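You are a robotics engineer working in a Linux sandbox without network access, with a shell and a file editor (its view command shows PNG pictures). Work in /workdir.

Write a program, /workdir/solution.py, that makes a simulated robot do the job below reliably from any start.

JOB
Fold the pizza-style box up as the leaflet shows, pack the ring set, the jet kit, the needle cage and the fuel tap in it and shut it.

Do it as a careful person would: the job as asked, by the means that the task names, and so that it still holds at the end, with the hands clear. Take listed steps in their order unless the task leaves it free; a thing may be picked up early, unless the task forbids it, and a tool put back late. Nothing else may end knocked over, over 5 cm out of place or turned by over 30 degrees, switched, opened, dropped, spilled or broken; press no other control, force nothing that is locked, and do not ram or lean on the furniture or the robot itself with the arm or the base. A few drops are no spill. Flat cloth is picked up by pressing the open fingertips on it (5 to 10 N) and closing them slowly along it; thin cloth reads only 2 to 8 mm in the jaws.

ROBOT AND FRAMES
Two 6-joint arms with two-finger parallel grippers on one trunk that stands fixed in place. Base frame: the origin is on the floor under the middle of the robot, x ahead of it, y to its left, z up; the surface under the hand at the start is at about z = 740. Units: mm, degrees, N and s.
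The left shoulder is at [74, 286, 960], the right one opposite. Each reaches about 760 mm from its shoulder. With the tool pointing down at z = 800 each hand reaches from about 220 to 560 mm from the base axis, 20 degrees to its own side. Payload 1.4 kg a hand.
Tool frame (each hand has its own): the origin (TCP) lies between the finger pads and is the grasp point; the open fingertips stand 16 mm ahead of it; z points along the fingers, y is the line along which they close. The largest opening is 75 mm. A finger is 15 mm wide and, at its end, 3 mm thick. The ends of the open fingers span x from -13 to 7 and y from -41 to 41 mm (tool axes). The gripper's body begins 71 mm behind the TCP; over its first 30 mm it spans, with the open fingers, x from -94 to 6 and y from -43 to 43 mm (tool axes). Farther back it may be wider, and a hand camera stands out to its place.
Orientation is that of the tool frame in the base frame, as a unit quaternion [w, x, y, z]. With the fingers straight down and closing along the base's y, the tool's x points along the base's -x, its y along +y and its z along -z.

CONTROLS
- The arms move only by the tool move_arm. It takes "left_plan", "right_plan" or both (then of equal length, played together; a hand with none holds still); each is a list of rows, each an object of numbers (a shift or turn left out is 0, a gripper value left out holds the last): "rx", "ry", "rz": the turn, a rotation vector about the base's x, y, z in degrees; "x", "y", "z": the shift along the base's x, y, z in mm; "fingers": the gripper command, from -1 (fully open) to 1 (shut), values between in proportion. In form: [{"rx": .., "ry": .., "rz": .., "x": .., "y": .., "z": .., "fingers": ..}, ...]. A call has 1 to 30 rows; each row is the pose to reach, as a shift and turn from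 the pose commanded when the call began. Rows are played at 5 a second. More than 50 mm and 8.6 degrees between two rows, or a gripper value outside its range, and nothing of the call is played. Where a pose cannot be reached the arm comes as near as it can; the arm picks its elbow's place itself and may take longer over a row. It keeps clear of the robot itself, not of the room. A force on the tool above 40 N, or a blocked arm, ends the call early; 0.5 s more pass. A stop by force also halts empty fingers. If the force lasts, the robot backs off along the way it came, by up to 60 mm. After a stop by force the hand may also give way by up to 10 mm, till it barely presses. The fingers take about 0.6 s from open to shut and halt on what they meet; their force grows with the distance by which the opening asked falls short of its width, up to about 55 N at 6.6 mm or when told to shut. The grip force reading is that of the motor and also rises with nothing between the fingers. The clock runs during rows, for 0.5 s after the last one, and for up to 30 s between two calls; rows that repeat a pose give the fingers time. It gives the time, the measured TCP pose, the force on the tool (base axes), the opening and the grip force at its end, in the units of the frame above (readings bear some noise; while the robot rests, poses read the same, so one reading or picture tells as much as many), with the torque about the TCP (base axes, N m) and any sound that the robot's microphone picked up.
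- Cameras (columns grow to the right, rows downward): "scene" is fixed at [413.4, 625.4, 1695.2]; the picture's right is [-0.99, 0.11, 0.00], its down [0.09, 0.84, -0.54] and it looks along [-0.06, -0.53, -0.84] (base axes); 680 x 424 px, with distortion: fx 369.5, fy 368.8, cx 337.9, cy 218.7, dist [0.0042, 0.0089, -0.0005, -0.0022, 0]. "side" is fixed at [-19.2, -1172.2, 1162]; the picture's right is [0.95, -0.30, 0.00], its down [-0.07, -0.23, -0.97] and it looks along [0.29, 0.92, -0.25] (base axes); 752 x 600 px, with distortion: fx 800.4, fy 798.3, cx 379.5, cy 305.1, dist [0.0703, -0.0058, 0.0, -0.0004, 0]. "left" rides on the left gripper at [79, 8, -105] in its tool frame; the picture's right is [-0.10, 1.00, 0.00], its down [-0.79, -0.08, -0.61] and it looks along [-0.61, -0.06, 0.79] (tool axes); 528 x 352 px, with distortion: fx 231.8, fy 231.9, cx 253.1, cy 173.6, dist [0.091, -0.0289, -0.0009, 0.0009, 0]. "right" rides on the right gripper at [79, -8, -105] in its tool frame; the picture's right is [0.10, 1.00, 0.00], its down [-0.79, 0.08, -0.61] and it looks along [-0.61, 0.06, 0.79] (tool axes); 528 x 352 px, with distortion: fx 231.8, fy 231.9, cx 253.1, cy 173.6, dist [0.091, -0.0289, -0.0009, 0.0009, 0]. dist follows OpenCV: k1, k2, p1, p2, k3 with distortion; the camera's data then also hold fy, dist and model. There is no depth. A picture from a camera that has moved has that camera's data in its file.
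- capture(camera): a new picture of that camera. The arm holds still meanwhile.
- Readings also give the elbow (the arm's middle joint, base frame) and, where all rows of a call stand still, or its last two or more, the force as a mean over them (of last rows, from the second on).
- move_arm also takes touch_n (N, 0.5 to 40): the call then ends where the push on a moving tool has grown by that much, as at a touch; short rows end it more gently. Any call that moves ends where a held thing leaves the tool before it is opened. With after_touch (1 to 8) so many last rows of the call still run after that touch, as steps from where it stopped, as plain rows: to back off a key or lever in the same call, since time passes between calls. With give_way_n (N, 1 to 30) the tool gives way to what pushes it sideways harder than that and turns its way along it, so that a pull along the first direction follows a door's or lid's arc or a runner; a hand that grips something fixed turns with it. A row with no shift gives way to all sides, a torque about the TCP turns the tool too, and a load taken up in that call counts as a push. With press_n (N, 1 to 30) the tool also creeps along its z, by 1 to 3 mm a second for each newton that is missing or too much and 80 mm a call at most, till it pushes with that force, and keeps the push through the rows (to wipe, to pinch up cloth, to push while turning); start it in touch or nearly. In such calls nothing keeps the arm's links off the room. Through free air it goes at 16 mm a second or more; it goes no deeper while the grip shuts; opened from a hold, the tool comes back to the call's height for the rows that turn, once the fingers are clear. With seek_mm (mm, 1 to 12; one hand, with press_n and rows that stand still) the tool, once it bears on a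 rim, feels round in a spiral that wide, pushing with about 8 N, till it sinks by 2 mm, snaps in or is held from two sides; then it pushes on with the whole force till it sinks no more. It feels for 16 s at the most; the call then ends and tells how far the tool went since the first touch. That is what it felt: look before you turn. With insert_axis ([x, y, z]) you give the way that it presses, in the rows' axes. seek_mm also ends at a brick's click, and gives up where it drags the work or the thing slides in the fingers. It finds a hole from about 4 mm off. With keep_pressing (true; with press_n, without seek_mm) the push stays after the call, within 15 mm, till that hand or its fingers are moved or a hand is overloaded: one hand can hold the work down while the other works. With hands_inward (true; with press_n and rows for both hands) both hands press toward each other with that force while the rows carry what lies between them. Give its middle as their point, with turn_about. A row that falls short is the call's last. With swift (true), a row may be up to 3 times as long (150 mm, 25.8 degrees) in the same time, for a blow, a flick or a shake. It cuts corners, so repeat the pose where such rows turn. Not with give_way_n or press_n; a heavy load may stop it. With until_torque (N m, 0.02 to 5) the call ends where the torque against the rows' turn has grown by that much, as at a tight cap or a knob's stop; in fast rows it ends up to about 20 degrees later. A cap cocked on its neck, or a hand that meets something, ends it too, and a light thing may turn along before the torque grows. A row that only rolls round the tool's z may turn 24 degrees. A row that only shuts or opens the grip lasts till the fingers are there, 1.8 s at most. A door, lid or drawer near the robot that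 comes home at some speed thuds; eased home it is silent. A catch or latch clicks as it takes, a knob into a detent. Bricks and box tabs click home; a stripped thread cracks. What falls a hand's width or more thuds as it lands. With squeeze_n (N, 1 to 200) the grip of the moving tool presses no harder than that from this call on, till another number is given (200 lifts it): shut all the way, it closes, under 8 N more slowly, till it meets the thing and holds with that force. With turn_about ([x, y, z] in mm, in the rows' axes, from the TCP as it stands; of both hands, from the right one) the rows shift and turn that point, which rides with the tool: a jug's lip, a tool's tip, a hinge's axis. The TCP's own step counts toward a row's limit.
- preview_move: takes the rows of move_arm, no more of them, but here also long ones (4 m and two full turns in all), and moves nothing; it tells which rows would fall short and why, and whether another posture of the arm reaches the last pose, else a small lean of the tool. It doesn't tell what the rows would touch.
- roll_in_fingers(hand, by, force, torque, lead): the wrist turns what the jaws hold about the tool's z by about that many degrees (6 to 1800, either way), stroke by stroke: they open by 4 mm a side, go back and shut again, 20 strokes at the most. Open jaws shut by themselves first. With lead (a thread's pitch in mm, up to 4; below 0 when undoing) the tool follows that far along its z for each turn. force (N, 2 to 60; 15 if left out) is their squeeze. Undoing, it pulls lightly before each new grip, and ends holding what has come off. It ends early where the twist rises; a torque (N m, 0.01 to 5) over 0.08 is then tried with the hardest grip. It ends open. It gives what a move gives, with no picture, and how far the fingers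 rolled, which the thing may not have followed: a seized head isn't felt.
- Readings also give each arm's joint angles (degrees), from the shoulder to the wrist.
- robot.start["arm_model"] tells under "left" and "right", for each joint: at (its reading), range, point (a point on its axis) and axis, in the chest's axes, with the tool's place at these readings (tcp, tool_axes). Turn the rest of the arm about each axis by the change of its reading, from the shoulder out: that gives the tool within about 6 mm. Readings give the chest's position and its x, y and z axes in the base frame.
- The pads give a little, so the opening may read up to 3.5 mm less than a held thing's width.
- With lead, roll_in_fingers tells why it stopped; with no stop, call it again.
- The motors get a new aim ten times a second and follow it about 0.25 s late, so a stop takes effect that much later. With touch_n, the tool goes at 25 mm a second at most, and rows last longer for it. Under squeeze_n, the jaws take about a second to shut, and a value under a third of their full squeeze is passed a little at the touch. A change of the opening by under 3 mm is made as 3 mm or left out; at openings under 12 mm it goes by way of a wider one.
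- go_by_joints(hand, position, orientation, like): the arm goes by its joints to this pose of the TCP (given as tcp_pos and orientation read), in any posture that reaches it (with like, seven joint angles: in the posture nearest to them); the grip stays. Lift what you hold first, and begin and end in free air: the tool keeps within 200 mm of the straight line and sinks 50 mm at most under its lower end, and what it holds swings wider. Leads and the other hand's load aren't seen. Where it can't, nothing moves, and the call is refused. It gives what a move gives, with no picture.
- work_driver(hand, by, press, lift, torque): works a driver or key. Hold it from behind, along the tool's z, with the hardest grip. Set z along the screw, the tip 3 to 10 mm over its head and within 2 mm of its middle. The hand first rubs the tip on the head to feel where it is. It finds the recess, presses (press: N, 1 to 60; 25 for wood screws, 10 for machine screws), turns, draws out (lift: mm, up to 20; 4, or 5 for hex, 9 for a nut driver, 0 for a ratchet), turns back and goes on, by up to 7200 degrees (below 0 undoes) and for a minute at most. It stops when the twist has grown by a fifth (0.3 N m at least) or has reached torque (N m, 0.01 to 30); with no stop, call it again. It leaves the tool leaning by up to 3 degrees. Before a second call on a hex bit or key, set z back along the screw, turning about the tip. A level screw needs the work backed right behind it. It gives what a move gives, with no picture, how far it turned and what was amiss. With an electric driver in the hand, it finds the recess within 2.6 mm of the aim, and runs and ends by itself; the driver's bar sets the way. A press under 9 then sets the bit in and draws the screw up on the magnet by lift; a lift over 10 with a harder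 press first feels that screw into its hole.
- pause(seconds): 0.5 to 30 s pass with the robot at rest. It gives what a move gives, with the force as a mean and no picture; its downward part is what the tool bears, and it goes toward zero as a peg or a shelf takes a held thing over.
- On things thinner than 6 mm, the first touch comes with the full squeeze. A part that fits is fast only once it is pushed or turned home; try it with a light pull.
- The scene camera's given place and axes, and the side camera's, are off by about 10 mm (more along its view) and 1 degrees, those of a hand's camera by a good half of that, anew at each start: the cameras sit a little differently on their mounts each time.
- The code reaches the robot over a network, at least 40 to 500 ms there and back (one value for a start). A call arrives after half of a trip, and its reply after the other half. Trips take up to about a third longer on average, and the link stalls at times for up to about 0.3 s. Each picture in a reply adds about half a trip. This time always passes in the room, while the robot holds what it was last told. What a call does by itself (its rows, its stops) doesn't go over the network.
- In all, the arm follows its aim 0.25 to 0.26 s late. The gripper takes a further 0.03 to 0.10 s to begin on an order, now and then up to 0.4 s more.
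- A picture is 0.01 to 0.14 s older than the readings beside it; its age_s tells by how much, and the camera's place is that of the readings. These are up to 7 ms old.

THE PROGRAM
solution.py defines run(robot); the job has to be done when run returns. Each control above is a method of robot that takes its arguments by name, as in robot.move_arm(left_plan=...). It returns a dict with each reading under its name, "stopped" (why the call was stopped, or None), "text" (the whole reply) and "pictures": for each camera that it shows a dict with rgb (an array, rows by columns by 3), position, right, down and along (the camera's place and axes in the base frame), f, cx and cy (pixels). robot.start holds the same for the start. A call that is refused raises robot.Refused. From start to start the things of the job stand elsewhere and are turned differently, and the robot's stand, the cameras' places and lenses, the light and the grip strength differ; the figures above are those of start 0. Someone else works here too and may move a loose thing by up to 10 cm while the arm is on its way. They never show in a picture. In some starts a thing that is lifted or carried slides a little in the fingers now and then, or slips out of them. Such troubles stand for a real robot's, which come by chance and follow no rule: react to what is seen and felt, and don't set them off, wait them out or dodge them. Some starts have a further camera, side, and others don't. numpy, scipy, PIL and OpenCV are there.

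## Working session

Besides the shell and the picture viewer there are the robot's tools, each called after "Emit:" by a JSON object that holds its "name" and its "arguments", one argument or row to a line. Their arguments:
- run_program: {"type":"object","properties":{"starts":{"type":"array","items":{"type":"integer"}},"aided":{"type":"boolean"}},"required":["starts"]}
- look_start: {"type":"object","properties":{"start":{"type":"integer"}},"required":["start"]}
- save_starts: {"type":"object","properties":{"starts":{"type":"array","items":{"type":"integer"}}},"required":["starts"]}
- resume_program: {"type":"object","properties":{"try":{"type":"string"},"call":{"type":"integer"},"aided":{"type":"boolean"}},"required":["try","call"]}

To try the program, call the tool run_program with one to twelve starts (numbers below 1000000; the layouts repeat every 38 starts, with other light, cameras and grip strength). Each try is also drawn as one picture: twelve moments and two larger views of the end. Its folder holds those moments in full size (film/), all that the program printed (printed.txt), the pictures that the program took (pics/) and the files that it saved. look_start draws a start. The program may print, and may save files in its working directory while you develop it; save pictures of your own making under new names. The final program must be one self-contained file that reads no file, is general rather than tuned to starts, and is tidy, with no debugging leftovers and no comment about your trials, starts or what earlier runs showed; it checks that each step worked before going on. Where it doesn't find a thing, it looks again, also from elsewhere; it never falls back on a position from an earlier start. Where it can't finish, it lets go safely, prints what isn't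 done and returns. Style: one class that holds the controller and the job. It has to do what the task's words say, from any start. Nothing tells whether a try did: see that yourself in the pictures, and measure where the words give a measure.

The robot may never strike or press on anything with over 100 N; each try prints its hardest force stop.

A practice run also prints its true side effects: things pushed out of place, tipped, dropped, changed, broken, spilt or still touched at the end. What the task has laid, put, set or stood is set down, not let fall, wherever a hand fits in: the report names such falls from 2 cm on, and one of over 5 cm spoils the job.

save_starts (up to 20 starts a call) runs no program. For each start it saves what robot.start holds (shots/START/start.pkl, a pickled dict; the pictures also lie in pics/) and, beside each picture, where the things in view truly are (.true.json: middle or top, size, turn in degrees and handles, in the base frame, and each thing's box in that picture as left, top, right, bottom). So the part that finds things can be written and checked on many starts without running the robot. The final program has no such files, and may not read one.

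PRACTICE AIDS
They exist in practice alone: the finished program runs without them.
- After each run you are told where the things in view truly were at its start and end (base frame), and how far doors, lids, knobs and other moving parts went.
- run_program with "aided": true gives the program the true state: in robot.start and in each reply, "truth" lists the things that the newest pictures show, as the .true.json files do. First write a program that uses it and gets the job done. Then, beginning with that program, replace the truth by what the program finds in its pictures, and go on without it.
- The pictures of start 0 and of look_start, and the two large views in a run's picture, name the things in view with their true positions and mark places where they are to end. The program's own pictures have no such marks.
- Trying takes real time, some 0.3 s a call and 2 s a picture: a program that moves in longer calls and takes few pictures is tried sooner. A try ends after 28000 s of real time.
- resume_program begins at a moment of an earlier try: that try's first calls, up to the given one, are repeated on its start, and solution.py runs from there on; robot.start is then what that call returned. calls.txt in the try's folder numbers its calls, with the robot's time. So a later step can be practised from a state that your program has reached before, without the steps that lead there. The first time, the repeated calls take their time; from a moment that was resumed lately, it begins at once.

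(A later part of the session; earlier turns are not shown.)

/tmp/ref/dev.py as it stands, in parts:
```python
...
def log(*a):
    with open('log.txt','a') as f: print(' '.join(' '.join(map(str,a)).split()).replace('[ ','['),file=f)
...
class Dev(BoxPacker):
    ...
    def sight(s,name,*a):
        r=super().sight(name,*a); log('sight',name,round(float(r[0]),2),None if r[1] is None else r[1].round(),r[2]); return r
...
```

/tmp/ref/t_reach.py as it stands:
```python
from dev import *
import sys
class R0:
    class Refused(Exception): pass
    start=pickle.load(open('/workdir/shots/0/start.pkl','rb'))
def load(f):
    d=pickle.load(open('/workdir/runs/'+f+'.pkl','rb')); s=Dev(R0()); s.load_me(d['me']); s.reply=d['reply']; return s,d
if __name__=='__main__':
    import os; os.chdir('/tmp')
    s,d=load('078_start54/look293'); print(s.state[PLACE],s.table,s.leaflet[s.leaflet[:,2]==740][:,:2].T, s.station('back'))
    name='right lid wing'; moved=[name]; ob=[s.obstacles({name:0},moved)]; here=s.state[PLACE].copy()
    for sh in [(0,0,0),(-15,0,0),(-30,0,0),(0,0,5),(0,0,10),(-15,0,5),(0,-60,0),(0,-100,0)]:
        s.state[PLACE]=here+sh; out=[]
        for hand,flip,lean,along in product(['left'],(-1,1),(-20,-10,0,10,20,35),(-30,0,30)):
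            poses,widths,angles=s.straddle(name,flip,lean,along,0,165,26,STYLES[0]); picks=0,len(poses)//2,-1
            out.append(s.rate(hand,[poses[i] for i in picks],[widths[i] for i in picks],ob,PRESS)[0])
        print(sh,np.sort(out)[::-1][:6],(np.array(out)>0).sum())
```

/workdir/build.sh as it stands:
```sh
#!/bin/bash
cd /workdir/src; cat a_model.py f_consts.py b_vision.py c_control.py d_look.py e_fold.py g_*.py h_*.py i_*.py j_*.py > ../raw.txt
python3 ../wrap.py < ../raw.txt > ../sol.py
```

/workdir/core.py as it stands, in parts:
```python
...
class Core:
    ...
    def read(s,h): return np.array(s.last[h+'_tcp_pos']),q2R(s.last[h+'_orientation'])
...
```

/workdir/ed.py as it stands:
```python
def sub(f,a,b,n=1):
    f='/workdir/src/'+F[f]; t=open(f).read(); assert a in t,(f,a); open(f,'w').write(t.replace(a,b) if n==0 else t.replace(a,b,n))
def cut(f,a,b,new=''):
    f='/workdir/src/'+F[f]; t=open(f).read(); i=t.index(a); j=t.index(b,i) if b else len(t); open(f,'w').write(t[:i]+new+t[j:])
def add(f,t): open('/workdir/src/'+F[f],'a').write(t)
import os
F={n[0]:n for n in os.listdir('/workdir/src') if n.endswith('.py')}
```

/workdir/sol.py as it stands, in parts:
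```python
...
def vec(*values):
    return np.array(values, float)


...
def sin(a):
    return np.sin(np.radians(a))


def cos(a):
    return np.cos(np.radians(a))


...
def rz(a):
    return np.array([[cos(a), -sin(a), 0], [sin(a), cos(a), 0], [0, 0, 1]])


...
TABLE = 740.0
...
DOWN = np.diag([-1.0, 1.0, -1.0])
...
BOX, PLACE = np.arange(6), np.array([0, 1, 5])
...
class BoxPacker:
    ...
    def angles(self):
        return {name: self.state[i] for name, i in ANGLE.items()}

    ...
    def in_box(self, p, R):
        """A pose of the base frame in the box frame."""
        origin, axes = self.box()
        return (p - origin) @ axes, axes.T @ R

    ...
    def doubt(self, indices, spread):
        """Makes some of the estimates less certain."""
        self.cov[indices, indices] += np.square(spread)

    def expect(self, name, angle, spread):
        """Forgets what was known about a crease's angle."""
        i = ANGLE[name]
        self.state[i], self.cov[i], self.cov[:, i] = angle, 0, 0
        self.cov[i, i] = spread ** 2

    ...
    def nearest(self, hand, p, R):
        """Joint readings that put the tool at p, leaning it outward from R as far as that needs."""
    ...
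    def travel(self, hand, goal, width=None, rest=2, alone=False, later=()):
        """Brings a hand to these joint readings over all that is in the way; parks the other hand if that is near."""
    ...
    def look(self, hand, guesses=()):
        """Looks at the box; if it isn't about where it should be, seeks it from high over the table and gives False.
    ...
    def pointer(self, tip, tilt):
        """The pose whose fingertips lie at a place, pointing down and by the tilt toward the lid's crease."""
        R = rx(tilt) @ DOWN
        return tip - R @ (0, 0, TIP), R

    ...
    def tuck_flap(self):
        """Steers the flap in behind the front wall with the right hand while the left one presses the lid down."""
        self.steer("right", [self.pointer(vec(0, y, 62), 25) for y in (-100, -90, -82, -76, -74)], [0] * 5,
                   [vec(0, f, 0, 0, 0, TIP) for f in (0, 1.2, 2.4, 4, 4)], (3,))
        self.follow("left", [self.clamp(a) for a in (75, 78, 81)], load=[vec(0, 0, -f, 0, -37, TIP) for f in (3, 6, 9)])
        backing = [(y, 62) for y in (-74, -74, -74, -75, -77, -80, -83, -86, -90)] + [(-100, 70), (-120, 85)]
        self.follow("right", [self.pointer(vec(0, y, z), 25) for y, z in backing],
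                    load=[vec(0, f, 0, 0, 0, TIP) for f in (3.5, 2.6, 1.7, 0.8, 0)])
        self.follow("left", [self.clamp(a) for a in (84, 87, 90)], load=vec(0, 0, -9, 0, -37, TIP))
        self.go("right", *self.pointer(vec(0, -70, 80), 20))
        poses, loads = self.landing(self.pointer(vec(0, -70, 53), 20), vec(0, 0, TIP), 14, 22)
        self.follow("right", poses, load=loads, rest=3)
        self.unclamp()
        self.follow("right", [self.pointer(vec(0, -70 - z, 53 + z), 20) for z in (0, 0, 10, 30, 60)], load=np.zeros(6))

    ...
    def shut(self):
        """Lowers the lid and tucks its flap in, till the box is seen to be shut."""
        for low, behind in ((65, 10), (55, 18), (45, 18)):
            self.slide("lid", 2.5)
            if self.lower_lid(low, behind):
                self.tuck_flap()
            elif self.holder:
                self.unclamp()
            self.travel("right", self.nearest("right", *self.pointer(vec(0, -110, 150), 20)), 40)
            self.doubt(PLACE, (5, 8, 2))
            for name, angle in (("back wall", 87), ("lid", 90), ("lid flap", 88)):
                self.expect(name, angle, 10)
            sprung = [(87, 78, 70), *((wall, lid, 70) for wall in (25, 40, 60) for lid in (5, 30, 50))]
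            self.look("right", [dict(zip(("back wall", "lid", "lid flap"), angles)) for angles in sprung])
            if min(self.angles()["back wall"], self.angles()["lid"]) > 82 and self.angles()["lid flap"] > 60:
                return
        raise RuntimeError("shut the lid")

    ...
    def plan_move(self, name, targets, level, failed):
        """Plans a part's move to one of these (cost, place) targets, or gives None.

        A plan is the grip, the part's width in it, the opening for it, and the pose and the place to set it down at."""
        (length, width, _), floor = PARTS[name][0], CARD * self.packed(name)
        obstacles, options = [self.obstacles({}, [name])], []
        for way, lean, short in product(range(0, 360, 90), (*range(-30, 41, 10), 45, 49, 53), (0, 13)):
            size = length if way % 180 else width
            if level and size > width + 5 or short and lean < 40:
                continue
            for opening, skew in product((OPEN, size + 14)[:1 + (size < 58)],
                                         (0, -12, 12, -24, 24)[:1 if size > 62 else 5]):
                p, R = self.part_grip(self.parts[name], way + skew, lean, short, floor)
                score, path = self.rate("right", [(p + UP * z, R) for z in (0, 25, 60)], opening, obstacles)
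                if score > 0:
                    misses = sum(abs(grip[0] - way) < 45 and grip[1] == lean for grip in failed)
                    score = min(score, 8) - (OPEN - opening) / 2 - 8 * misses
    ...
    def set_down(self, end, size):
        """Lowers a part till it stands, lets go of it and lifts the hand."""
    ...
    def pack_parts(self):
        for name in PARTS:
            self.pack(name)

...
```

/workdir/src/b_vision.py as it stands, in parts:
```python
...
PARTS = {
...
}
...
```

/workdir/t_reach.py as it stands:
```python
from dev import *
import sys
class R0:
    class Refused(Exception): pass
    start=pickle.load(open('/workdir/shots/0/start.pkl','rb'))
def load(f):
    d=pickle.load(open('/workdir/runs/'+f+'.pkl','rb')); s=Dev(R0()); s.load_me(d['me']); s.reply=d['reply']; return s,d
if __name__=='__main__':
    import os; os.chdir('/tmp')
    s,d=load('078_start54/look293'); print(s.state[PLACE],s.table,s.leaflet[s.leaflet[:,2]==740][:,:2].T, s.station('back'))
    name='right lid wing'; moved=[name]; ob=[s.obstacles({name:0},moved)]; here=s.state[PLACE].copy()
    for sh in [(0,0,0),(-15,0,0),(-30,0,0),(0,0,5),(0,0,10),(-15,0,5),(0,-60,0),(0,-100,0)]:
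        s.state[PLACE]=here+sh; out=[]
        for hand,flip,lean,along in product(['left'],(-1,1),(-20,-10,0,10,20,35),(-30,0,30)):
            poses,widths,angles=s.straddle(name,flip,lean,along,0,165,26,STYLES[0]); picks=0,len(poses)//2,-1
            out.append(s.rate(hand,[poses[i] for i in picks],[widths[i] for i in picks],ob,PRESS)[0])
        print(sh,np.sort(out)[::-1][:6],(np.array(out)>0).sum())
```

View /workdir/v/fin.png

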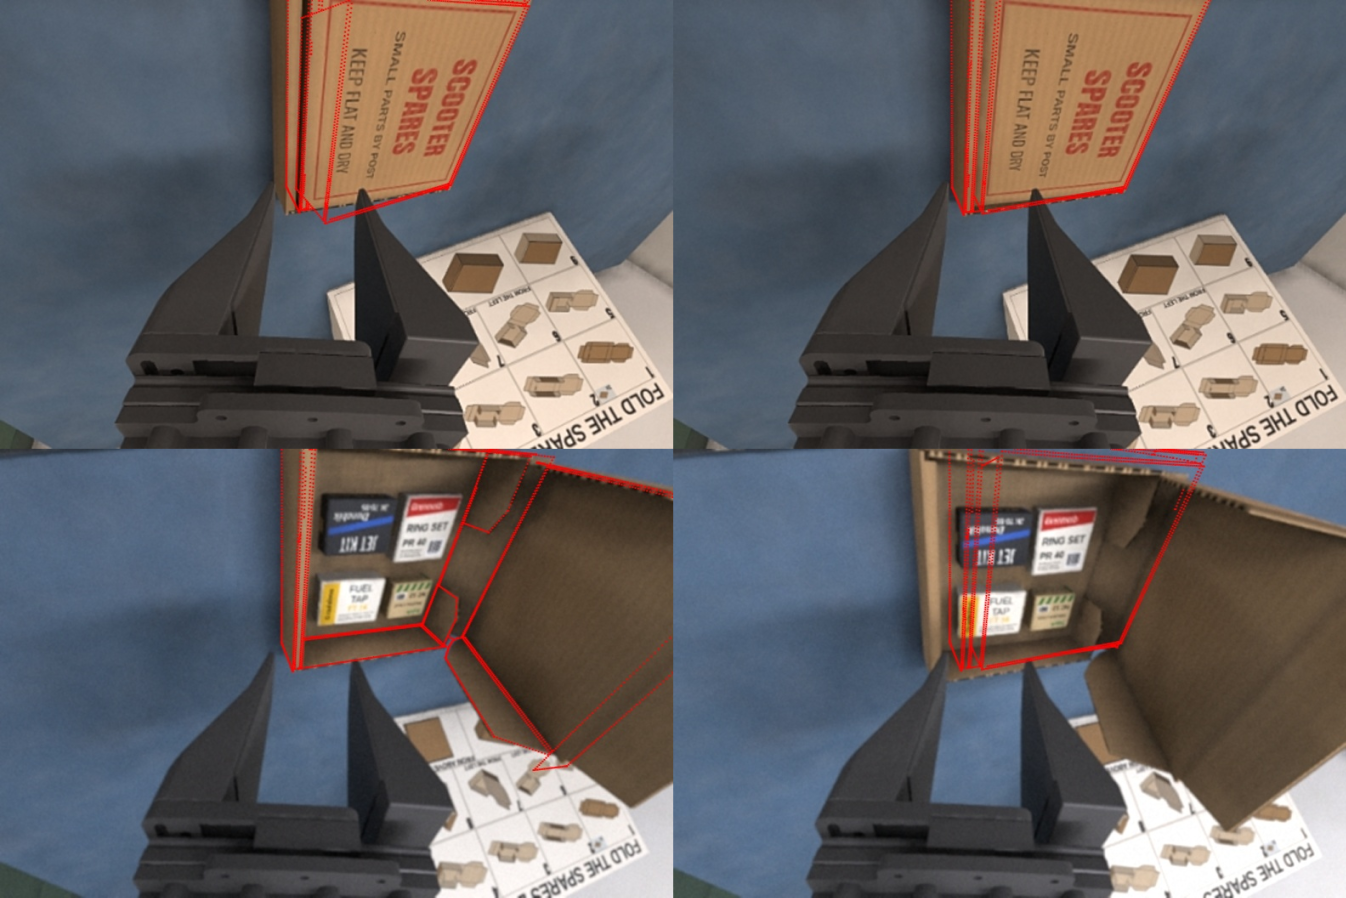

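```bash
cd /workdir; for r in 085_start210 084_start97; do grep -E "MARK (fold_wings|pack_parts)" runs/$r/log.txt | cut -c1-200; awk '/MARK pack_parts/{f=1} f' runs/$r/log.txt | grep -E "lower_lid l|tuck_flap|unclamp|look" | head -$([ $r = 085_start210 ] && echo 40 || echo 12) | sed -E 's/ a\[[^]]*\]//; s/\[.stopped in row ([0-9]+) \((right|left) hand\): (.{12}).*/STOP \1 \3/; s/ [0-9]+s / /; s/(ring|jet |need|fuel)\[[^]]*\]//g' | cut -c1-130; done; grep -h "MARK pack_parts" runs/08[456]_*/log.txt | grep -oE "(LS|RS|LBE|RBE|LW|RW|FL)=[0-9]+" | paste - - - - - - - | tr '\t' ' ' | paste - -
```

```text
MARK fold_wings call 332 844s 20:39:28 [370. 74. -5.] LS=89 RS=89 LFE=90 RFE=90 LBE=91 RBE=89 FW=89 WT=89 IW=91 LW=89 RW=88 FL=83
MARK pack_parts call 411 1023s 20:43:20 [377. -5. -9.] LS=89 RS=89 LFE=90 RFE=90 LBE=91 RBE=89 FW=89 WT=88 IW=91 BW=32 LID=2 LW=89 RW=88 FL=67
415 look r 0.66 d [2. 1. 1.] boxerr [0. 16. 2.] |
417 lower_lid l:[0 73 122] e[0 3 1] F[1 2 -3] w0/37 D13 | 377 -6 -9  BW=90 LID=20
418 lower_lid l:[2 73 75] e[2 1 6] F[-6 3 3] w75/0 D11 | LID=61
420 tuck_flap r:[1 -82 77] e[1 7 0] F[-7 -4 1] w0/38 D12 | FL=92
421 tuck_flap r:[-2 -75 79] e[-1 10 2] F[-5 -4 0] w0/38 D11 |  FL=103
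422 tuck_flap l:[2 72 65] e[2 3 2] F[-3 4 11] w75/2 D46 |  LID=72 FL=118
423 tuck_flap r:[2 -126 102] e[2 0 2] F[5 2 -2] w0/37 D7 | BW=89 LID=87 FL=105
424 tuck_flap l:[1 71 54] e[1 4 -1] F[-3 6 12] w75/1 D41 | BW=90 LID=85 FL=106
425 tuck_flap r:[-2 -72 95] e[-2 4 0] F[-6 -3 0] w0/37 D4 |
426 tuck_flap r:[-1 -77 76] e[-1 -2 8] F[-1 -2 23] w0/36 D68 | FL=109
427 unclamp l:[-2 207 184] e[-2 3 0] F[-1 0 -4] w75/0 D14 | FL=116
428 tuck_flap r:[3 -135 132] e[3 0 3] F[5 1 0] w0/37 D8 |  LID=50 FL=84
430 look r 0.71 d [-3. 2. -1.] boxerr [3. 16. 2.] BW~53(49) LID~46(50) FL~68(84) |
434 look r 0.63 d [1. 0. 2.] boxerr [2. 15. 2.] BW~53(49) LID~46(50) |
436 lower_lid l:[-2 78 119] e[-2 3 6] F[-1 2 -1] w0/40 D10 | BW=65 LID=60
437 lower_lid l:[-1 69 74] e[-1 -3 5] F[-4 2 3] w75/0 D10 | 378 -10 -9   BW=85 LID=71
439 tuck_flap r:[1 -82 77] e[1 7 1] F[-6 -4 1] w0/40 D12 | FL=93
440 tuck_flap r:[0 -76 78] e[1 9 2] F[-6 -6 0] w0/39 D12 | FL=101
441 tuck_flap l:[-1 71 61] e[-1 2 -2] F[-3 2 11] w75/2 D43 | BW=86 LID=81 FL=117
442 tuck_flap r:[2 -129 103] e[2 -2 3] F[4 2 -1] w0/40 D7 | 378 -7 -9   LID=88 FL=105
443 tuck_flap l:[-2 71 54] e[-2 3 0] F[-3 4 12] w75/2 D41 | BW=90 LID=85 FL=108
444 tuck_flap r:[-4 -73 97] e[-4 3 2] F[-6 -3 0] w0/39 D7 |
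445 tuck_flap r:[-2 -77 77] e[-2 -1 9] F[-1 -1 26] w0/39 D69 | FL=112
446 unclamp l:[0 208 183] e[0 4 -1] F[1 0 -2] w75/0 D15 |  LW=88 FL=122
447 tuck_flap r:[-1 -135 133] e[-1 0 4] F[5 2 -1] w0/39 D4 | LID=51 FL=84
449 look r 0.67 d [-1. -0. -2.] boxerr [-1. 14. 2.] BW~54(49) LID~47(51) FL~69(84) |
453 look r 0.60 d [2. -0. 1.] boxerr [-1. 14. 3.] BW~53(49) LID~47(51) |
455 lower_lid l:[-1 85 109] e[-1 4 5] F[-2 3 -2] w0/40 D11 |  LBE=93 BW=65 LID=59
456 lower_lid l:[-2 69 73] e[-2 -2 4] F[-7 2 3] w75/0 D9 | LBE=89 WT=88 BW=85 LID=72
458 tuck_flap r:[-1 -82 79] e[-1 7 2] F[-6 -4 0] w0/40 D12 | FL=95
459 tuck_flap r:[-1 -76 79] e[-1 9 4] F[-6 -5 1] w0/39 D12 | FL=102
460 tuck_flap l:[-3 71 60] e[-3 2 -3] F[-2 1 10] w75/0 D42 |  BW=86 LID=83 FL=116
461 tuck_flap r:[2 -129 101] e[2 -2 1] F[4 1 -1] w0/39 D7 | 378 -4 -9    LID=94 FL=88
462 tuck_flap l:[-4 73 49] e[-4 5 -6] F[-4 4 11] w75/0 D35 | LBE=91 BW=90 LID=92 FL=90
463 tuck_flap r:[-2 -73 97] e[-2 2 2] F[-6 -3 1] w0/39 D6 |
464 tuck_flap r:[0 -81 60] e[0 -6 -9] F[1 1 17] w0/39 D52 |
465 unclamp l:[-1 207 185] e[-1 3 1] F[1 -1 -3] w75/0 D13 |
466 tuck_flap r:[2 -137 130] e[2 -1 2] F[6 2 0] w0/39 D7 | FL=88
468 look r 0.79 d [1. -3. -1.] boxerr [-1. 14. 2.] LID~87(91) |
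MARK fold_wings call 323 696s 19:49:57 [372. 76. 4.] LS=89 RS=90 LFE=90 RFE=90 LBE=90 RBE=88 FW=89 WT=90 IW=90 LW=87 RW=89 FL=81
MARK pack_parts call 409 856s 19:54:08 [403. 14. -7.] LS=89 RS=90 LFE=90 RFE=90 LBE=90 RBE=88 FW=89 WT=90 IW=90 BW=31 LW=87 RW=89 FL=65
413 look r 0.67 d [2. -1. 1.] boxerr [-5. -3. -1.] |
415 lower_lid l:[0 74 125] e[0 3 4] F[-2 2 -3] w0/46 D11 | RBE=90 BW=90 LID=25
416 lower_lid l:[1 75 78] e[1 3 8] F[-2 2 -1] w74/0 D8 |   LID=64
418 tuck_flap r:[-1 -84 77] e[-1 5 0] F[-7 -6 0] w0/44 D15 | 405 12 -8  LID=61 FL=94
419 tuck_flap r:[-1 -75 78] e[-2 10 1] F[-5 -4 0] w0/43 D14 | FL=106
420 tuck_flap l:[1 71 70] e[1 2 6] F[-5 5 14] w75/2 D51 | LID=72 FL=117
421 tuck_flap r:[1 -129 101] e[1 -2 1] F[5 3 -1] w0/43 D7 | LID=86 FL=106
422 tuck_flap l:[1 70 58] e[1 2 3] F[-7 5 13] w75/1 D45 |
423 tuck_flap r:[-2 -74 95] e[-2 1 0] F[-7 -4 1] w0/44 D5 |
424 tuck_flap r:[-2 -78 76] e[-2 -3 8] F[-2 -2 26] w0/43 D80 | FL=110
425 unclamp l:[-3 207 188] e[-3 3 3] F[-2 -1 -3] w75/0 D12 | FL=116
426 tuck_flap r:[3 -137 130] e[3 -2 1] F[5 2 -1] w0/43 D9 | LID=50 FL=82
LS=89 RS=89 LBE=90 RBE=87 LW=87 RW=91 FL=67	LS=89 RS=89 LBE=90 RBE=89 LW=88 RW=90 FL=66
LS=89 RS=89 LBE=90 RBE=90 LW=89 RW=88 FL=65	LS=89 RS=89 LBE=90 RBE=88 LW=89 RW=91 FL=64
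LS=89 RS=89 LBE=90 RBE=88 LW=86 RW=87 FL=66	LS=89 RS=89 LBE=90 RBE=90 LW=90 RW=88 FL=64
LS=89 RS=89 LBE=90 RBE=86 LW=85 RW=93 FL=64	LS=89 RS=89 LBE=89 RBE=87 LW=87 RW=87 FL=65
LS=89 RS=90 LBE=89 RBE=87 LW=88 RW=91 FL=65	LS=89 RS=89 LBE=91 RBE=87 LW=88 RW=85 FL=65
LS=89 RS=90 LBE=90 RBE=88 LW=87 RW=89 FL=65	LS=89 RS=89 LBE=90 RBE=89 LW=84 RW=85 FL=65
LS=89 RS=90 LBE=90 RBE=87 LW=90 RW=92 FL=63	LS=89 RS=89 LBE=91 RBE=87 LW=86 RW=85 FL=71
LS=89 RS=89 LBE=89 RBE=87 LW=85 RW=88 FL=64	LS=89 RS=90 LBE=90 RBE=88 LW=88 RW=89 FL=62
LS=89 RS=89 LBE=89 RBE=87 LW=86 RW=86 FL=64	LS=89 RS=89 LBE=89 RBE=88 LW=86 RW=86 FL=66
LS=89 RS=89 LBE=89 RBE=88 LW=89 RW=89 FL=66	LS=89 RS=89 LBE=90 RBE=88 LW=87 RW=89 FL=65
LS=89 RS=89 LBE=91 RBE=89 LW=89 RW=88 FL=67	LS=89 RS=89 LBE=90 RBE=88 LW=88 RW=88 FL=64
LS=89 RS=89 LBE=90 RBE=88 LW=88 RW=87 FL=66	LS=89 RS=89 LBE=90 RBE=86 LW=86 RW=91 FL=66
LS=89 RS=89 LBE=90 RBE=88 LW=88 RW=93 FL=68	LS=89 RS=89 LBE=89 RBE=90 LW=85 RW=86 FL=65
LS=89 RS=90 LBE=90 RBE=88 LW=90 RW=92 FL=65	LS=89 RS=89 LBE=90 RBE=86 LW=91 RW=90 FL=65
LS=89 RS=90 LBE=89 RBE=88 LW=86 RW=91 FL=66	LS=89 RS=89 LBE=90 RBE=89 LW=88 RW=93 FL=63
LS=89 RS=89 LBE=90 RBE=90 LW=91 RW=92 FL=65	LS=90 RS=89 LBE=90 RBE=89 LW=87 RW=92 FL=63
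LS=89 RS=89 LBE=90 RBE=89 LW=90 RW=90 FL=67	LS=89 RS=90 LBE=91 RBE=88 LW=88 RW=93 FL=66
```

```bash
cd /workdir; grep -n -A8 "^PARTS" src/b_vision.py | cut -c1-170; python3 - <<'E'
import pickle,glob,numpy as np
from dev import *
for f in sorted(glob.glob('runs/08[456]_start*/pack_parts.pkl')):
    T=pickle.load(open(f,'rb'))[2]; b=T['pizza-style box']; out=[]
    for k in PARTS:
        t=T[k]; p=(vec(*t['centre'])-b['centre'])@rz(b['yaw']); a=t['yaw']-b['yaw']; L,W,H=PARTS[k][0]
        hx,hy=abs(cos(a))*L/2+abs(sin(a))*W/2,abs(sin(a))*L/2+abs(cos(a))*W/2
        out.append(f"x{p[0]-hx:4.0f}..{p[0]+hx:3.0f} y{p[1]-hy:4.0f}..{p[1]+hy:3.0f}")
    print(f[5:8],f.split('start')[1][:3].rstrip('/').rjust(3),' | '.join(out))
E
```

```text
10:PARTS = {
11-    "ring set": ((54, 54, 18), WHITE, ((0.6, -9, -0.6), (9, -0.15, 0.6)), (-30, 43)),
12-    "jet kit": ((60, 42, 20), ((0.1, -0.1, -9), (0.45, 0.06, -0.3)), ((-9, -9, -0.7), (-0.2, -0.05, 0.3)), (-34, -25)),
13-    "needle cage": ((45, 40, 20), ((0.45, 0, -0.9), (0.95, 0.16, 9)), ((0.1, 0.14, -0.4), (0.85, 9, 0.7)), (37, 45)),
14-    "fuel tap": ((66, 46, 21), WHITE, ((1.05, 0.18, -0.3), (9, 9, 0.9)), (35, -22)),
15-}
16-FINGER_OUTLINE = np.array([(6, 23, -48.5), (6, 20, -40), (6, 15.8, -30.4), (6, 10.7, -18.3), (6, 7.8, -11),
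17-                           (6, 6.1, -3.2), (6, 3, 15.5), (6, 0, 16.3), (-4.6, 0, 16.3), (-11, 0, 10.2),
18-                           (-22, 0, -3.8), (-33, 0, -22)])
084 123 x -59.. -4 y  16.. 71 | x  15.. 58 y   5.. 66 | x  18.. 59 y -58..-12 | x -56.. -9 y -70.. -3
084  70 x -58.. -3 y  17.. 72 | x  15.. 58 y   5.. 66 | x  16.. 58 y -56..-10 | x -57..-10 y -61..  6
084  79 x -57.. -2 y  15.. 70 | x  17.. 59 y   2.. 62 | x  19.. 60 y -55..-10 | x -56..-10 y -64..  2
084  83 x -58.. -4 y  15.. 69 | x  17.. 59 y   6.. 66 | x  15.. 55 y -58..-13 | x -55.. -9 y -64..  2
084  84 x -57.. -3 y  13.. 67 | x  17.. 59 y   3.. 63 | x  18.. 58 y -57..-11 | x -55.. -9 y -65..  1
084  87 x -59.. -4 y  12.. 67 | x  15.. 58 y   3.. 63 | x  18.. 58 y -62..-17 | x -57.. -9 y -64..  3
084  88 x -59.. -3 y  12.. 68 | x  17.. 59 y   1.. 61 | x  19.. 59 y -57..-12 | x -56.. -9 y -64..  3
084  89 x -58.. -3 y  13.. 68 | x  12.. 57 y   7.. 69 | x  18.. 58 y -57..-12 | x -60..-12 y -63..  5
084  93 x -58.. -4 y  14.. 68 | x  15.. 58 y   5.. 66 | x  15.. 55 y -59..-14 | x -57.. -9 y -68.. -1
084  96 x -61.. -5 y  14.. 70 | x  14.. 58 y   3.. 65 | x  15.. 56 y -60..-14 | x -59..-12 y -67.. -1
084  97 x -57.. -2 y  13.. 68 | x  16.. 59 y   2.. 63 | x  18.. 59 y -59..-14 | x -56.. -8 y -75.. -7
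085 200 x -58.. -2 y  11.. 67 | x -53..-10 y -54..  7 | x  17.. 57 y  21.. 66 | x   8.. 54 y -61..  5
085 201 x -55.. -1 y  18.. 72 | x -54..-11 y -55..  5 | x  16.. 56 y  25.. 70 | x  12.. 59 y -51.. 15
085 202 x -56.. -2 y  15.. 69 | x -55..-12 y -57..  4 | x  19.. 59 y  26.. 71 | x  11.. 57 y -55.. 11
085 203 x -59.. -4 y  14.. 69 | x -55..-10 y -54..  8 | x  16.. 56 y  24.. 69 | x   9.. 57 y -57.. 11
085 204 x -55.. -1 y  21.. 75 | x -55..-13 y -51..  9 | x  16.. 56 y  22.. 67 | x   7.. 61 y -57.. 14
085 206 x -57.. -3 y  16.. 70 | x -56..-14 y -54..  6 | x  14.. 61 y  22.. 63 | x  10.. 56 y -53.. 13
085 207 x -57.. -3 y  15.. 69 | x -54..-12 y -53..  7 | x  18.. 59 y  23.. 69 | x  10.. 56 y -53.. 13
085 208 x -57.. -3 y  15.. 69 | x -56..-13 y -58..  3 | x  18.. 58 y  26.. 71 | x  12.. 59 y -57.. 10
085 209 x -57.. -3 y  17.. 71 | x -55..-12 y -58..  3 | x  18.. 58 y  20.. 66 | x  12.. 58 y -54.. 12
085 210 x -56.. -2 y  16.. 70 | x -60..-13 y -79..-16 | x  17.. 57 y  21.. 66 | x  13.. 61 y -56.. 11
085 211 x -58.. -3 y  17.. 72 | x -57..-15 y -59..  1 | x  18.. 58 y  22.. 67 | x  12.. 59 y -55.. 12
086 212 x -58.. -2 y  14.. 69 | x -55..-12 y -56..  4 | x  18.. 59 y  22.. 67 | x  12.. 58 y -55.. 11
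086 213 x -57.. -1 y   7.. 63 | x -56..-14 y -61.. -1 | x  17.. 58 y  22.. 67 | x  10.. 57 y -61..  6
086 214 x -56.. -2 y  15.. 69 | x -55..-11 y -59..  2 | x  19.. 60 y  21.. 66 | x  11.. 57 y -58..  8
086 215 x -58.. -3 y  17.. 72 | x -56..-14 y -57..  3 | x  18.. 59 y  23.. 68 | x  10.. 56 y -56.. 10
086 216 x -57.. -3 y  12.. 66 | x -56..-13 y -55..  5 | x  15.. 55 y  21.. 66 | x  13.. 60 y -55.. 12
086 227 x -56.. -0 y  15.. 71 | x -56..-14 y -59..  1 | x  16.. 56 y  19.. 64 | x  12.. 59 y -55.. 12
086 229 x -52..  2 y  18.. 72 | x -54..-12 y -58..  2 | x  19.. 59 y  24.. 69 | x  11.. 57 y -57..  9
086 230 x -56.. -1 y  13.. 68 | x -54..-12 y -57..  3 | x  18.. 59 y  19.. 64 | x  11.. 58 y -59..  8
086 243 x -57.. -3 y  20.. 74 | x -57..-14 y -59..  2 | x  17.. 58 y  25.. 71 | x  12.. 58 y -55.. 11
086 245 x -58.. -3 y  13.. 68 | x -56..-14 y -50.. 10 | x  16.. 57 y  21.. 66 | x  13.. 60 y -55.. 12
086 249 x -54.. -0 y  15.. 69 | x -53.. -9 y -60..  2 | x  15.. 56 y  24.. 70 | x  13.. 59 y -55.. 11
086 281 x -58.. -1 y  13.. 70 | x -56..-12 y -57..  4 | x  18.. 59 y  22.. 68 | x  10.. 58 y -55.. 11
```

```bash
cd /workdir; awk '/MARK lift_lid/{f=1} /MARK pack_parts/{f=0} f' runs/085_start210/log.txt | sed -n 14,32p | sed -E 's/ a\[[^]]*\]//; s/ [0-9]+s / /' | cut -c1-150; cat > t_set.py <<'E'
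from dev import *
import t_reach,glob,sys,os,re
from multiprocessing import Pool
def one(job):
    f,name=job; s,d=t_reach.load(f); s.capture=lambda c:d['pic']
    score,seen,_=BoxPacker.sight(s,name)
    T=d['known']; b=T['pizza-style box']; t=T[name]; true=((vec(*t['centre'])-b['centre'])@rz(b['yaw']))[:2]
    if seen is None: return f"{f} {name} none"
    e=s.in_box(vec(*seen[:2],TABLE),DOWN)[0][:2]
    return f,name,score,true-PARTS[name][3],e-PARTS[name][3]
if __name__=='__main__':
    F=[]
    for r in sorted(glob.glob('runs/08[56]_start*')):
        L=open(r+'/log.txt').read(); L=L[L.find('MARK lift_lid'):L.find('MARK pack_parts')]
        for m in re.finditer(r'(\d+) \d+s set_down.*\nsight (\w+ \w+)',L): F.append((f"{r[5:]}/look{int(m[1])+1:03d}",m[2]))
    os.chdir('/tmp')
    with Pool(2) as p: R=[r for r in p.map(one,F)]
    print([r for r in R if isinstance(r,str)]); R=[r for r in R if not isinstance(r,str) and abs(r[3]).max()<60]
    for k in PARTS:
        E=np.array([r[4]-r[3] for r in R if r[1]==k]); Tt=np.array([r[3] for r in R if r[1]==k]); print(k,len(E),'seen-true',E.mean(0),E.std(0),abs(E).max(0),'true-slot',Tt.mean(0),Tt.std(0),'score',min(r[2] for r in R if r[1]==k))
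    for r in R:
        if abs(r[3]).max()>7 or abs(r[4]).max()>7: print(*r)
E
OMP_NUM_THREADS=1 python3 t_set.py
```

```text
371 travel r:[291 -255 99] e[5 -3 2] F[-13 -5 -2] w75/0 D8 |
sight jet kit 0.81 [633. -304. 98.] 6
choose jet kit 5 -1.5 (204, 45, 0) 42 75 [-34. -32. 21.]
373 travel r:[289 -275 97] e[4 -1 0] F[12 3 0] w75/0 D13 |
sight jet kit 0.71 [632. -304. 97.] 6
375 move_part r:[282 -271 39] e[-2 3 -5] F[2 -1 2] w75/0 D11 |
376 move_part r:[284 -278 18] e[-1 -1 1] F[1 0 3] w75/0 D17 |
379 carry r:[-39 -34 59] e[-5 -1 -3] F[0 0 2] w43/23 D4 | jet [329 -47 793 -104 1]
380 look r 0.45 d [0. -1. 2.] boxerr [1. 17. 2.] |
381 set_down r:[-36 -34 56] e[-2 -2 -1] F[0 1 3] w43/23 D6 | jet [331 -47 789 -104 1]
382 set_down r:[-34 -32 21] e[-2 -2 1] F[0 0 3] w43/23 D8 | jet [333 -46 754 -104 0]
384 set_down r:[-33 -29 102] e[0 2 6] F[-1 0 -4] w52/0 D8 |
sight jet kit 0.36 [345. 29. 84.] 0
choose jet kit 36 12.0 42 43 68 72 87 -2
386 travel r:[-35 -28 146] e[-4 -2 1] F[-6 -8 -2] w75/0 D6 |
sight jet kit 0.78 [335. -34. 77.] 0
choose find the jet kit 1 0.8 335 -34 77
choose needle cage 4 9.5 (180, 10, 0) 40 75 [37. 41. 22.]
388 travel r:[145 -446 76] e[-2 -4 -1] F[1 1 2] w75/0 D11 |
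[]
ring set 23 seen-true [1.2 6.9] [1.8 2.2] [ 4.  13.5] true-slot [ 0.8 -0.5] [1.3 2.5] score 0.8580287438557418
jet kit 23 seen-true [0.8 6.9] [ 1.3 11.5] [ 2.7 60.4] true-slot [ 0.  -2.1] [1.4 5. ] score 0.3621115117883769
needle cage 23 seen-true [-9.2  3.7] [20.7 19.2] [37.4 32.1] true-slot [ 0.4 -0.1] [1.3 2. ] score 0.48196697566628044
fuel tap 23 seen-true [-0.5  9.2] [1.3 1.6] [ 3.2 11.6] true-slot [-0.5 -0.4] [1.4 2.2] score 0.7470006310776743
085_start200/look353 ring set 0.8910257593581437 [ 0.1 -2.8] [-1.2 10.7]
085_start200/look365 jet kit 0.8303666841773955 [2.8 2.4] [1.9 7.7]
085_start200/look377 needle cage 0.541143199040995 [ 0.2 -0.4] [-27.7 -18.5]
085_start201/look350 ring set 0.928084735925711 [2.  1.7] [4.8 7.7]
085_start201/look385 needle cage 0.48730377093110067 [-1.   2.3] [36.4 -1.3]
085_start201/look397 fuel tap 0.829131001570573 [0.7 4. ] [ 0.5 14.3]
085_start202/look357 needle cage 0.4849300928843459 [2.2 3.4] [-24.5  27.7]
085_start202/look369 fuel tap 0.8340036674473174 [-0.6  0.5] [-1.1  8.9]
085_start203/look373 needle cage 0.48196697566628044 [-0.8  1.2] [  0.4 -28.5]
085_start204/look295 ring set 0.8827794036481031 [1.7 4.7] [ 4.5 14. ]
085_start204/look318 jet kit 0.8288239798709112 [-0.3  3.9] [0.4 8.7]
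085_start204/look330 needle cage 0.5803101989392706 [-1.7 -0.8] [-13.9   5.7]
085_start204/look342 fuel tap 0.7739780359411872 [-1.   0.9] [-1.3  7.5]
085_start206/look376 needle cage 0.5331477538337509 [ 0.4 -2.6] [-22.  -32.9]
085_start206/look388 fuel tap 0.8201071185063503 [-2.1  1.8] [-1.8  7.4]
085_start207/look381 jet kit 0.8184178188297297 [1.2 2.4] [0.7 7.3]
085_start207/look404 needle cage 0.5634688141714165 [1.4 1.3] [2.  9.1]
085_start207/look433 fuel tap 0.7701831960610909 [-1.8  2.4] [-1.3 10.1]
085_start208/look362 needle cage 0.5794686503719447 [1.2 3.3] [-2.3 13.3]
085_start208/look374 fuel tap 0.806912490508732 [ 0.6 -1.4] [0.6 7.8]
085_start209/look343 ring set 0.8817149994338768 [0.5 0.7] [2.6 7.7]
085_start209/look367 needle cage 0.5124113641667093 [ 1. -2.] [-23.7 -20.9]
085_start209/look379 fuel tap 0.8388837066103833 [-0.2  1.1] [-0.7  9.2]
085_start210/look370 ring set 0.886291710997195 [ 0.9 -0. ] [2.7 8.3]
085_start210/look385 jet kit 0.3621115117883769 [ -2.1 -22.2] [-1.5 38.1]
085_start210/look399 needle cage 0.5015463224418448 [-0.3 -1.7] [-25.2  24.1]
085_start210/look411 fuel tap 0.8195725922161226 [ 2.  -0.5] [ 0.2 10. ]
085_start211/look379 needle cage 0.5003409794101413 [ 0.8 -0.1] [-25.6  31.2]
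085_start211/look410 fuel tap 0.8584566292641354 [0.9 0.2] [-0.4 11. ]
086_start212/look367 needle cage 0.5383333333333333 [ 1.3 -0.5] [1.5 8.8]
086_start212/look379 fuel tap 0.8201293578651884 [ 0.1 -0. ] [1.2 8.1]
086_start213/look395 needle cage 0.49465510286405806 [ 0.2 -0.4] [-18.8  24.6]
086_start214/look432 needle cage 0.5779032453025624 [ 2.7 -1.6] [-24.1 -14.3]
086_start215/look362 needle cage 0.4993718592964824 [1.3 0.6] [-28.7 -19. ]
086_start215/look376 fuel tap 0.8365832098129128 [-2.  -1.1] [-1.   7.8]
086_start216/look398 needle cage 0.5371001312301475 [-1.7 -1.7] [-8.4  4.9]
086_start216/look410 fuel tap 0.846149612248326 [1.3 0.8] [2.8 9.7]
086_start227/look394 ring set 0.8788016772187258 [1.9 0.1] [4.3 7.3]
086_start227/look418 needle cage 0.5676293068262729 [-0.8 -3.4] [-18.8   5.1]
086_start227/look430 fuel tap 0.8220694967884795 [0.6 0.4] [ 0.2 10.6]
086_start229/look353 ring set 0.9397751776633587 [4.8 2.4] [ 1.8 11.3]
086_start229/look377 needle cage 0.5219091359087442 [1.8 1.8] [37.7  3.7]
086_start229/look389 fuel tap 0.8372206668091664 [-1.3 -1.7] [-2.2  9.9]
086_start230/look390 needle cage 0.5030891438658429 [ 1.5 -3.5] [-22.5  28.6]
086_start230/look402 fuel tap 0.7470006310776743 [-0.7 -3.1] [2.1 8. ]
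086_start243/look476 ring set 0.8961575645137231 [0.1 4.3] [1.6 8.5]
086_start243/look525 needle cage 0.5797210210629098 [0.7 2.7] [  1.2 -18.5]
086_start243/look548 fuel tap 0.8324750256524903 [ 0.4 -0.3] [-1.3  9.3]
086_start245/look409 jet kit 0.8297329891199129 [-0.4  4. ] [0.  8.7]
086_start245/look432 needle cage 0.55747620276338 [-0.7 -1.5] [-5.7  9.8]
086_start245/look459 fuel tap 0.7939709444041549 [1.3 0.8] [-1.9 10.5]
086_start249/look403 needle cage 0.4873097991018833 [-1.4  1.7] [-27.3  30.1]
086_start249/look430 fuel tap 0.8495334440370937 [0.9 0.2] [-1.1 11.4]
086_start281/look380 ring set 0.8919443488664778 [ 0.7 -1.3] [1.9 7. ]
086_start281/look404 needle cage 0.5396642527978933 [1.8 0.1] [39.2 10.6]
086_start281/look427 fuel tap 0.8188147611749811 [-1.1 -0. ] [-3.5 11. ]
```

```bash
cd /workdir; python3 - <<'E'
from ed import *
sub('h','''        backing = [(y, 62) for y in (-74, -74, -74, -75, -77, -80, -83, -86, -90)] + [(-100, 70), (-120, 85)]
''','''        backing = zip((-74, -74, -74, -75, -77, -80, -83, -86, -90, -100, -120), (64, 66, 68, *[70] * 6, 75, 85))
''')
cut('h','''            self.travel("right", self.nearest("right", *self.pointer(vec(0, -110, 150), 20)), 40)''',None,'''            if self.is_shut():
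                return
        raise RuntimeError("shut the lid")

    def is_shut(self):
        """Looks at the box from over its front wall; False if the lid has sprung up again."""
        creases = ("back wall", "lid", "lid flap")
        sprung = [(52, 57, 0), *((wall, lid, 70) for wall in (25, 40, 60) for lid in (5, 30, 50))]
        for _ in range(3):
            self.travel("right", self.nearest("right", *self.pointer(vec(0, -110, 150), 20)), 40)
            self.doubt(PLACE, (5, 8, 2))
            for name in creases:
                self.expect(name, 89, 10)
            if self.look("right", [dict(zip(creases, angles)) for angles in sprung]):
                return all(self.angles()[name] > least for name, least in zip(creases, (80, 80, 60)))
        return False
''')
sub('i','''            if level and size > width + 5 or short and lean < 40:''','''            if level and (size > width + 5 or lean > 40) or short and lean < 40:''')
sub('b','(-30, 43)','(-30, 45)'); sub('b','(-34, -25)','(-34, -22)'); sub('b','(37, 45)','(37, 48)'); sub('b','(35, -22)','(35, -19)')
E
sed -i 's/score,seen,_=BoxPacker.sight(s,name)/score,seen,_=BoxPacker.sight(s,name,(-7,))/; s/if abs(r\[3\]).max()>7 or abs(r\[4\]).max()>7: print/if r[1]!="needle cage" and abs(r[4]-r[3]).max()>5: print/' t_set.py; ./build.sh; OMP_NUM_THREADS=1 python3 t_set.py; for f in runs/08[456]_start*/log.txt; do awk '/MARK lift_lid/{f=1} /MARK pack_parts/{f=0} f' $f | grep -E "^choose (ring|jet|needle|fuel).*\(" | grep -oE "\([-0-9]+, [-0-9]+, [0-9]+\)" | awk -F', ' '{print $2}'; done | sort -n | uniq -c | paste -s
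```

```text
[]
ring set 23 seen-true [1.7 4.2] [1.8 2. ] [4.2 8. ] true-slot [ 0.8 -2.5] [1.3 2.5] score 0.7773133975637814
jet kit 23 seen-true [1.7 3.3] [ 1.3 10.6] [ 3.8 52.5] true-slot [ 0.  -5.1] [1.4 5. ] score 0.3454277383402847
needle cage 23 seen-true [-4.4 -5. ] [20.8 15.3] [38.  31.9] true-slot [ 0.4 -3.1] [1.3 2. ] score 0.48648055395268314
fuel tap 23 seen-true [0.4 4.3] [1.5 2.1] [3.  8.4] true-slot [-0.5 -3.4] [1.4 2.2] score 0.6917963925450801
085_start200/look353 ring set 0.8068203416600456 [ 0.1 -4.8] [-1.1  3.2]
085_start200/look404 fuel tap 0.831677720758038 [-3.8 -8.9] [-3.4 -2.8]
085_start204/look295 ring set 0.8233607015170546 [1.7 2.7] [3.9 8.9]
085_start208/look374 fuel tap 0.7702404939389356 [ 0.6 -4.4] [1.9 0.8]
085_start210/look385 jet kit 0.3454277383402847 [ -2.1 -25.2] [-0.6 27.3]
085_start210/look411 fuel tap 0.7441230040328499 [ 2.  -3.5] [-0.8  3.2]
085_start211/look355 ring set 0.8265385378142381 [-0.7 -0.4] [2.8 5.2]
085_start211/look410 fuel tap 0.8055779933743492 [ 0.9 -2.8] [-0.5  3.1]
086_start213/look407 fuel tap 0.8014487957893534 [-1.8 -8.7] [-2.5 -2.9]
086_start229/look389 fuel tap 0.7840250678417687 [-1.3 -4.7] [-1.1  3.7]
086_start230/look355 ring set 0.8205285754507909 [ 1.3 -4.3] [2.7 1.7]
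086_start243/look548 fuel tap 0.7532665963785183 [ 0.4 -3.3] [0.1 1.8]
086_start245/look378 ring set 0.8289696060037522 [-0.9 -4.9] [2.9 1.8]
086_start249/look430 fuel tap 0.7905218439345758 [ 0.9 -2.8] [0.3 3.8]
086_start281/look380 ring set 0.8329019441613827 [ 0.7 -3.3] [2.3 2.6]
086_start281/look427 fuel tap 0.7521516601376983 [-1.1 -3. ] [-3.   3.9]
      3 -10	    116 10	     21 20	     14 30	     14 40	     12 45	     10 49	      4 53
```

```bash
cd /workdir; sed -n 1,9p src/b_vision.py; sed -n '/^def top_view/,/^def shadow/p' src/b_vision.py | head -20; sed -n '/^def find_part/,$p' src/b_vision.py; python3 - <<'E'
import pickle,cv2,numpy as np
A=[pickle.load(open(f'/workdir/runs/{f}.pkl','rb'))['pic']['rgb'][:260,100:400,::-1] for f in ('085_start201/look385','086_start213/look395','086_start249/look403','086_start243/look525')]
cv2.imwrite('/workdir/v/fin.png',np.hstack(A))
E
```

```text
# ---------------------------------------------------------------- pictures

CAMERA_AXES = {h: turn(turn_of(np.c_[(-0.098 * s, 0.995, 0), (-0.786, -0.077 * s, -0.613), (-0.61, -0.06 * s, 0.79)]))
               for h, s in SIDE.items()}
# Colours, as bounds on their hues less those of the table.
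BLUE, SHADED_BLUE = ((-0.16, -0.05, -0.6), (0.13, 0.05, 0.45)), ((-0.16, -0.07, -1.1), (0.16, 0.07, 0.45))
BROWN, WHITE = ((0.55, -0.03, -1), (1.1, 0.11, 0.7)), ((0.2, -0.06, 0.25), (0.56, 0.08, 9))
# name: size, the colour of the body, the colour of the label, the place in the box
def top_view(view, places, z):
    """A view's hues at these places of a level plane, and which of them it shows."""
    pic, tones, hidden, R, c = view
    points = np.dstack([places, np.full(places.shape[:2], z)])
    u, local = project(pic, points, R, c), (points - c) @ R
    ahead = np.hypot(local[..., 0], local[..., 1]) < 1.55 * local[..., 2]
    shown = ahead & within(u, (1, vec(*hidden.shape[::-1]) - 2))
    return sample(tones, u), shown & (sample(hidden, u) < 0.5)


def find_part(view, name, corner):
    """A part's place (x, y, turn) beyond the table's corner in a view, and how well it fits there."""
    size, body, label, _ = PARTS[name]
    top, best, eye = TABLE + size[2], (None, 0), view[-1]
    places = grid(corner - 10, (800, 300), 2.5)
    tones, shown = top_view(view, places, top)
    seeds = cv2.GaussianBlur((within(tones, label) & shown).astype(np.float32), (0, 0), 5)
    seeds *= np.sqrt(cv2.GaussianBlur((within(tones, body) & shown).astype(np.float32), (0, 0), 8))
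    for _ in range(3):
        _, height, _, (column, row) = cv2.minMaxLoc(seeds)
def find_part(view, name, corner):
    """A part's place (x, y, turn) beyond the table's corner in a view, and how well it fits there."""
    size, body, label, _ = PARTS[name]
    top, best, eye = TABLE + size[2], (None, 0), view[-1]
    places = grid(corner - 10, (800, 300), 2.5)
    tones, shown = top_view(view, places, top)
    seeds = cv2.GaussianBlur((within(tones, label) & shown).astype(np.float32), (0, 0), 5)
    seeds *= np.sqrt(cv2.GaussianBlur((within(tones, body) & shown).astype(np.float32), (0, 0), 8))
    for _ in range(3):
        _, height, _, (column, row) = cv2.minMaxLoc(seeds)
        if height < 0.03:
            break
        cv2.circle(seeds, (column, row), 22, 0, -1)
        seed = places[row, column]
        near = grid(seed - 110, seed + 110, 1.5)
        tones, shown = top_view(view, near, top)
        marked = within(tones, label) * shown
        own = marked | within(tones, body)
        shaded = own | within(tones, (vec(*body[0]) - (0.08, 0, 1.3), body[1])) & ~within(tones, BLUE)
        plain = within(tones, BLUE) | within(tones, BROWN) & ~own
        inner, outer = (0.4 + 0.1 * own + 0.5 * shaded - 1.4 * plain) * shown, (1.0 * plain - 0.5 * own - 0.5 * shaded) * shown

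        def fit(angle, middle):
            foot = footprint(name, (*middle, angle))
            lid = foot + (0, 0, size[2])
            faces = [lid] + [np.array([foot[i - 1], foot[i], lid[i], lid[i - 1]]) for i in range(4)]
            mask, first = shadow(faces, eye, top, 1.5)
            ring = cv2.dilate(mask, np.ones((9, 9), np.uint8)) - mask
            score = (overlap(inner, mask) + 0.7 * overlap(outer, ring)) / (mask.sum() + 0.7 * ring.sum())
            middles = middle + near - first
            score = score * np.minimum(overlap(marked, mask) / 50, 1) * (middles > corner + 5).all(-1)
            _, score, _, (j, i) = cv2.minMaxLoc(score)
            return vec(*middles[i, j], angle), score

        place = max((fit(a, seed) for a in range(0, 180, 10)), key=lambda found: found[1])[0]
        best = max([best] + [fit(place[2] + a, place[:2]) for a in np.arange(-9, 10, 1.5)], key=lambda found: found[1])
    return best
```

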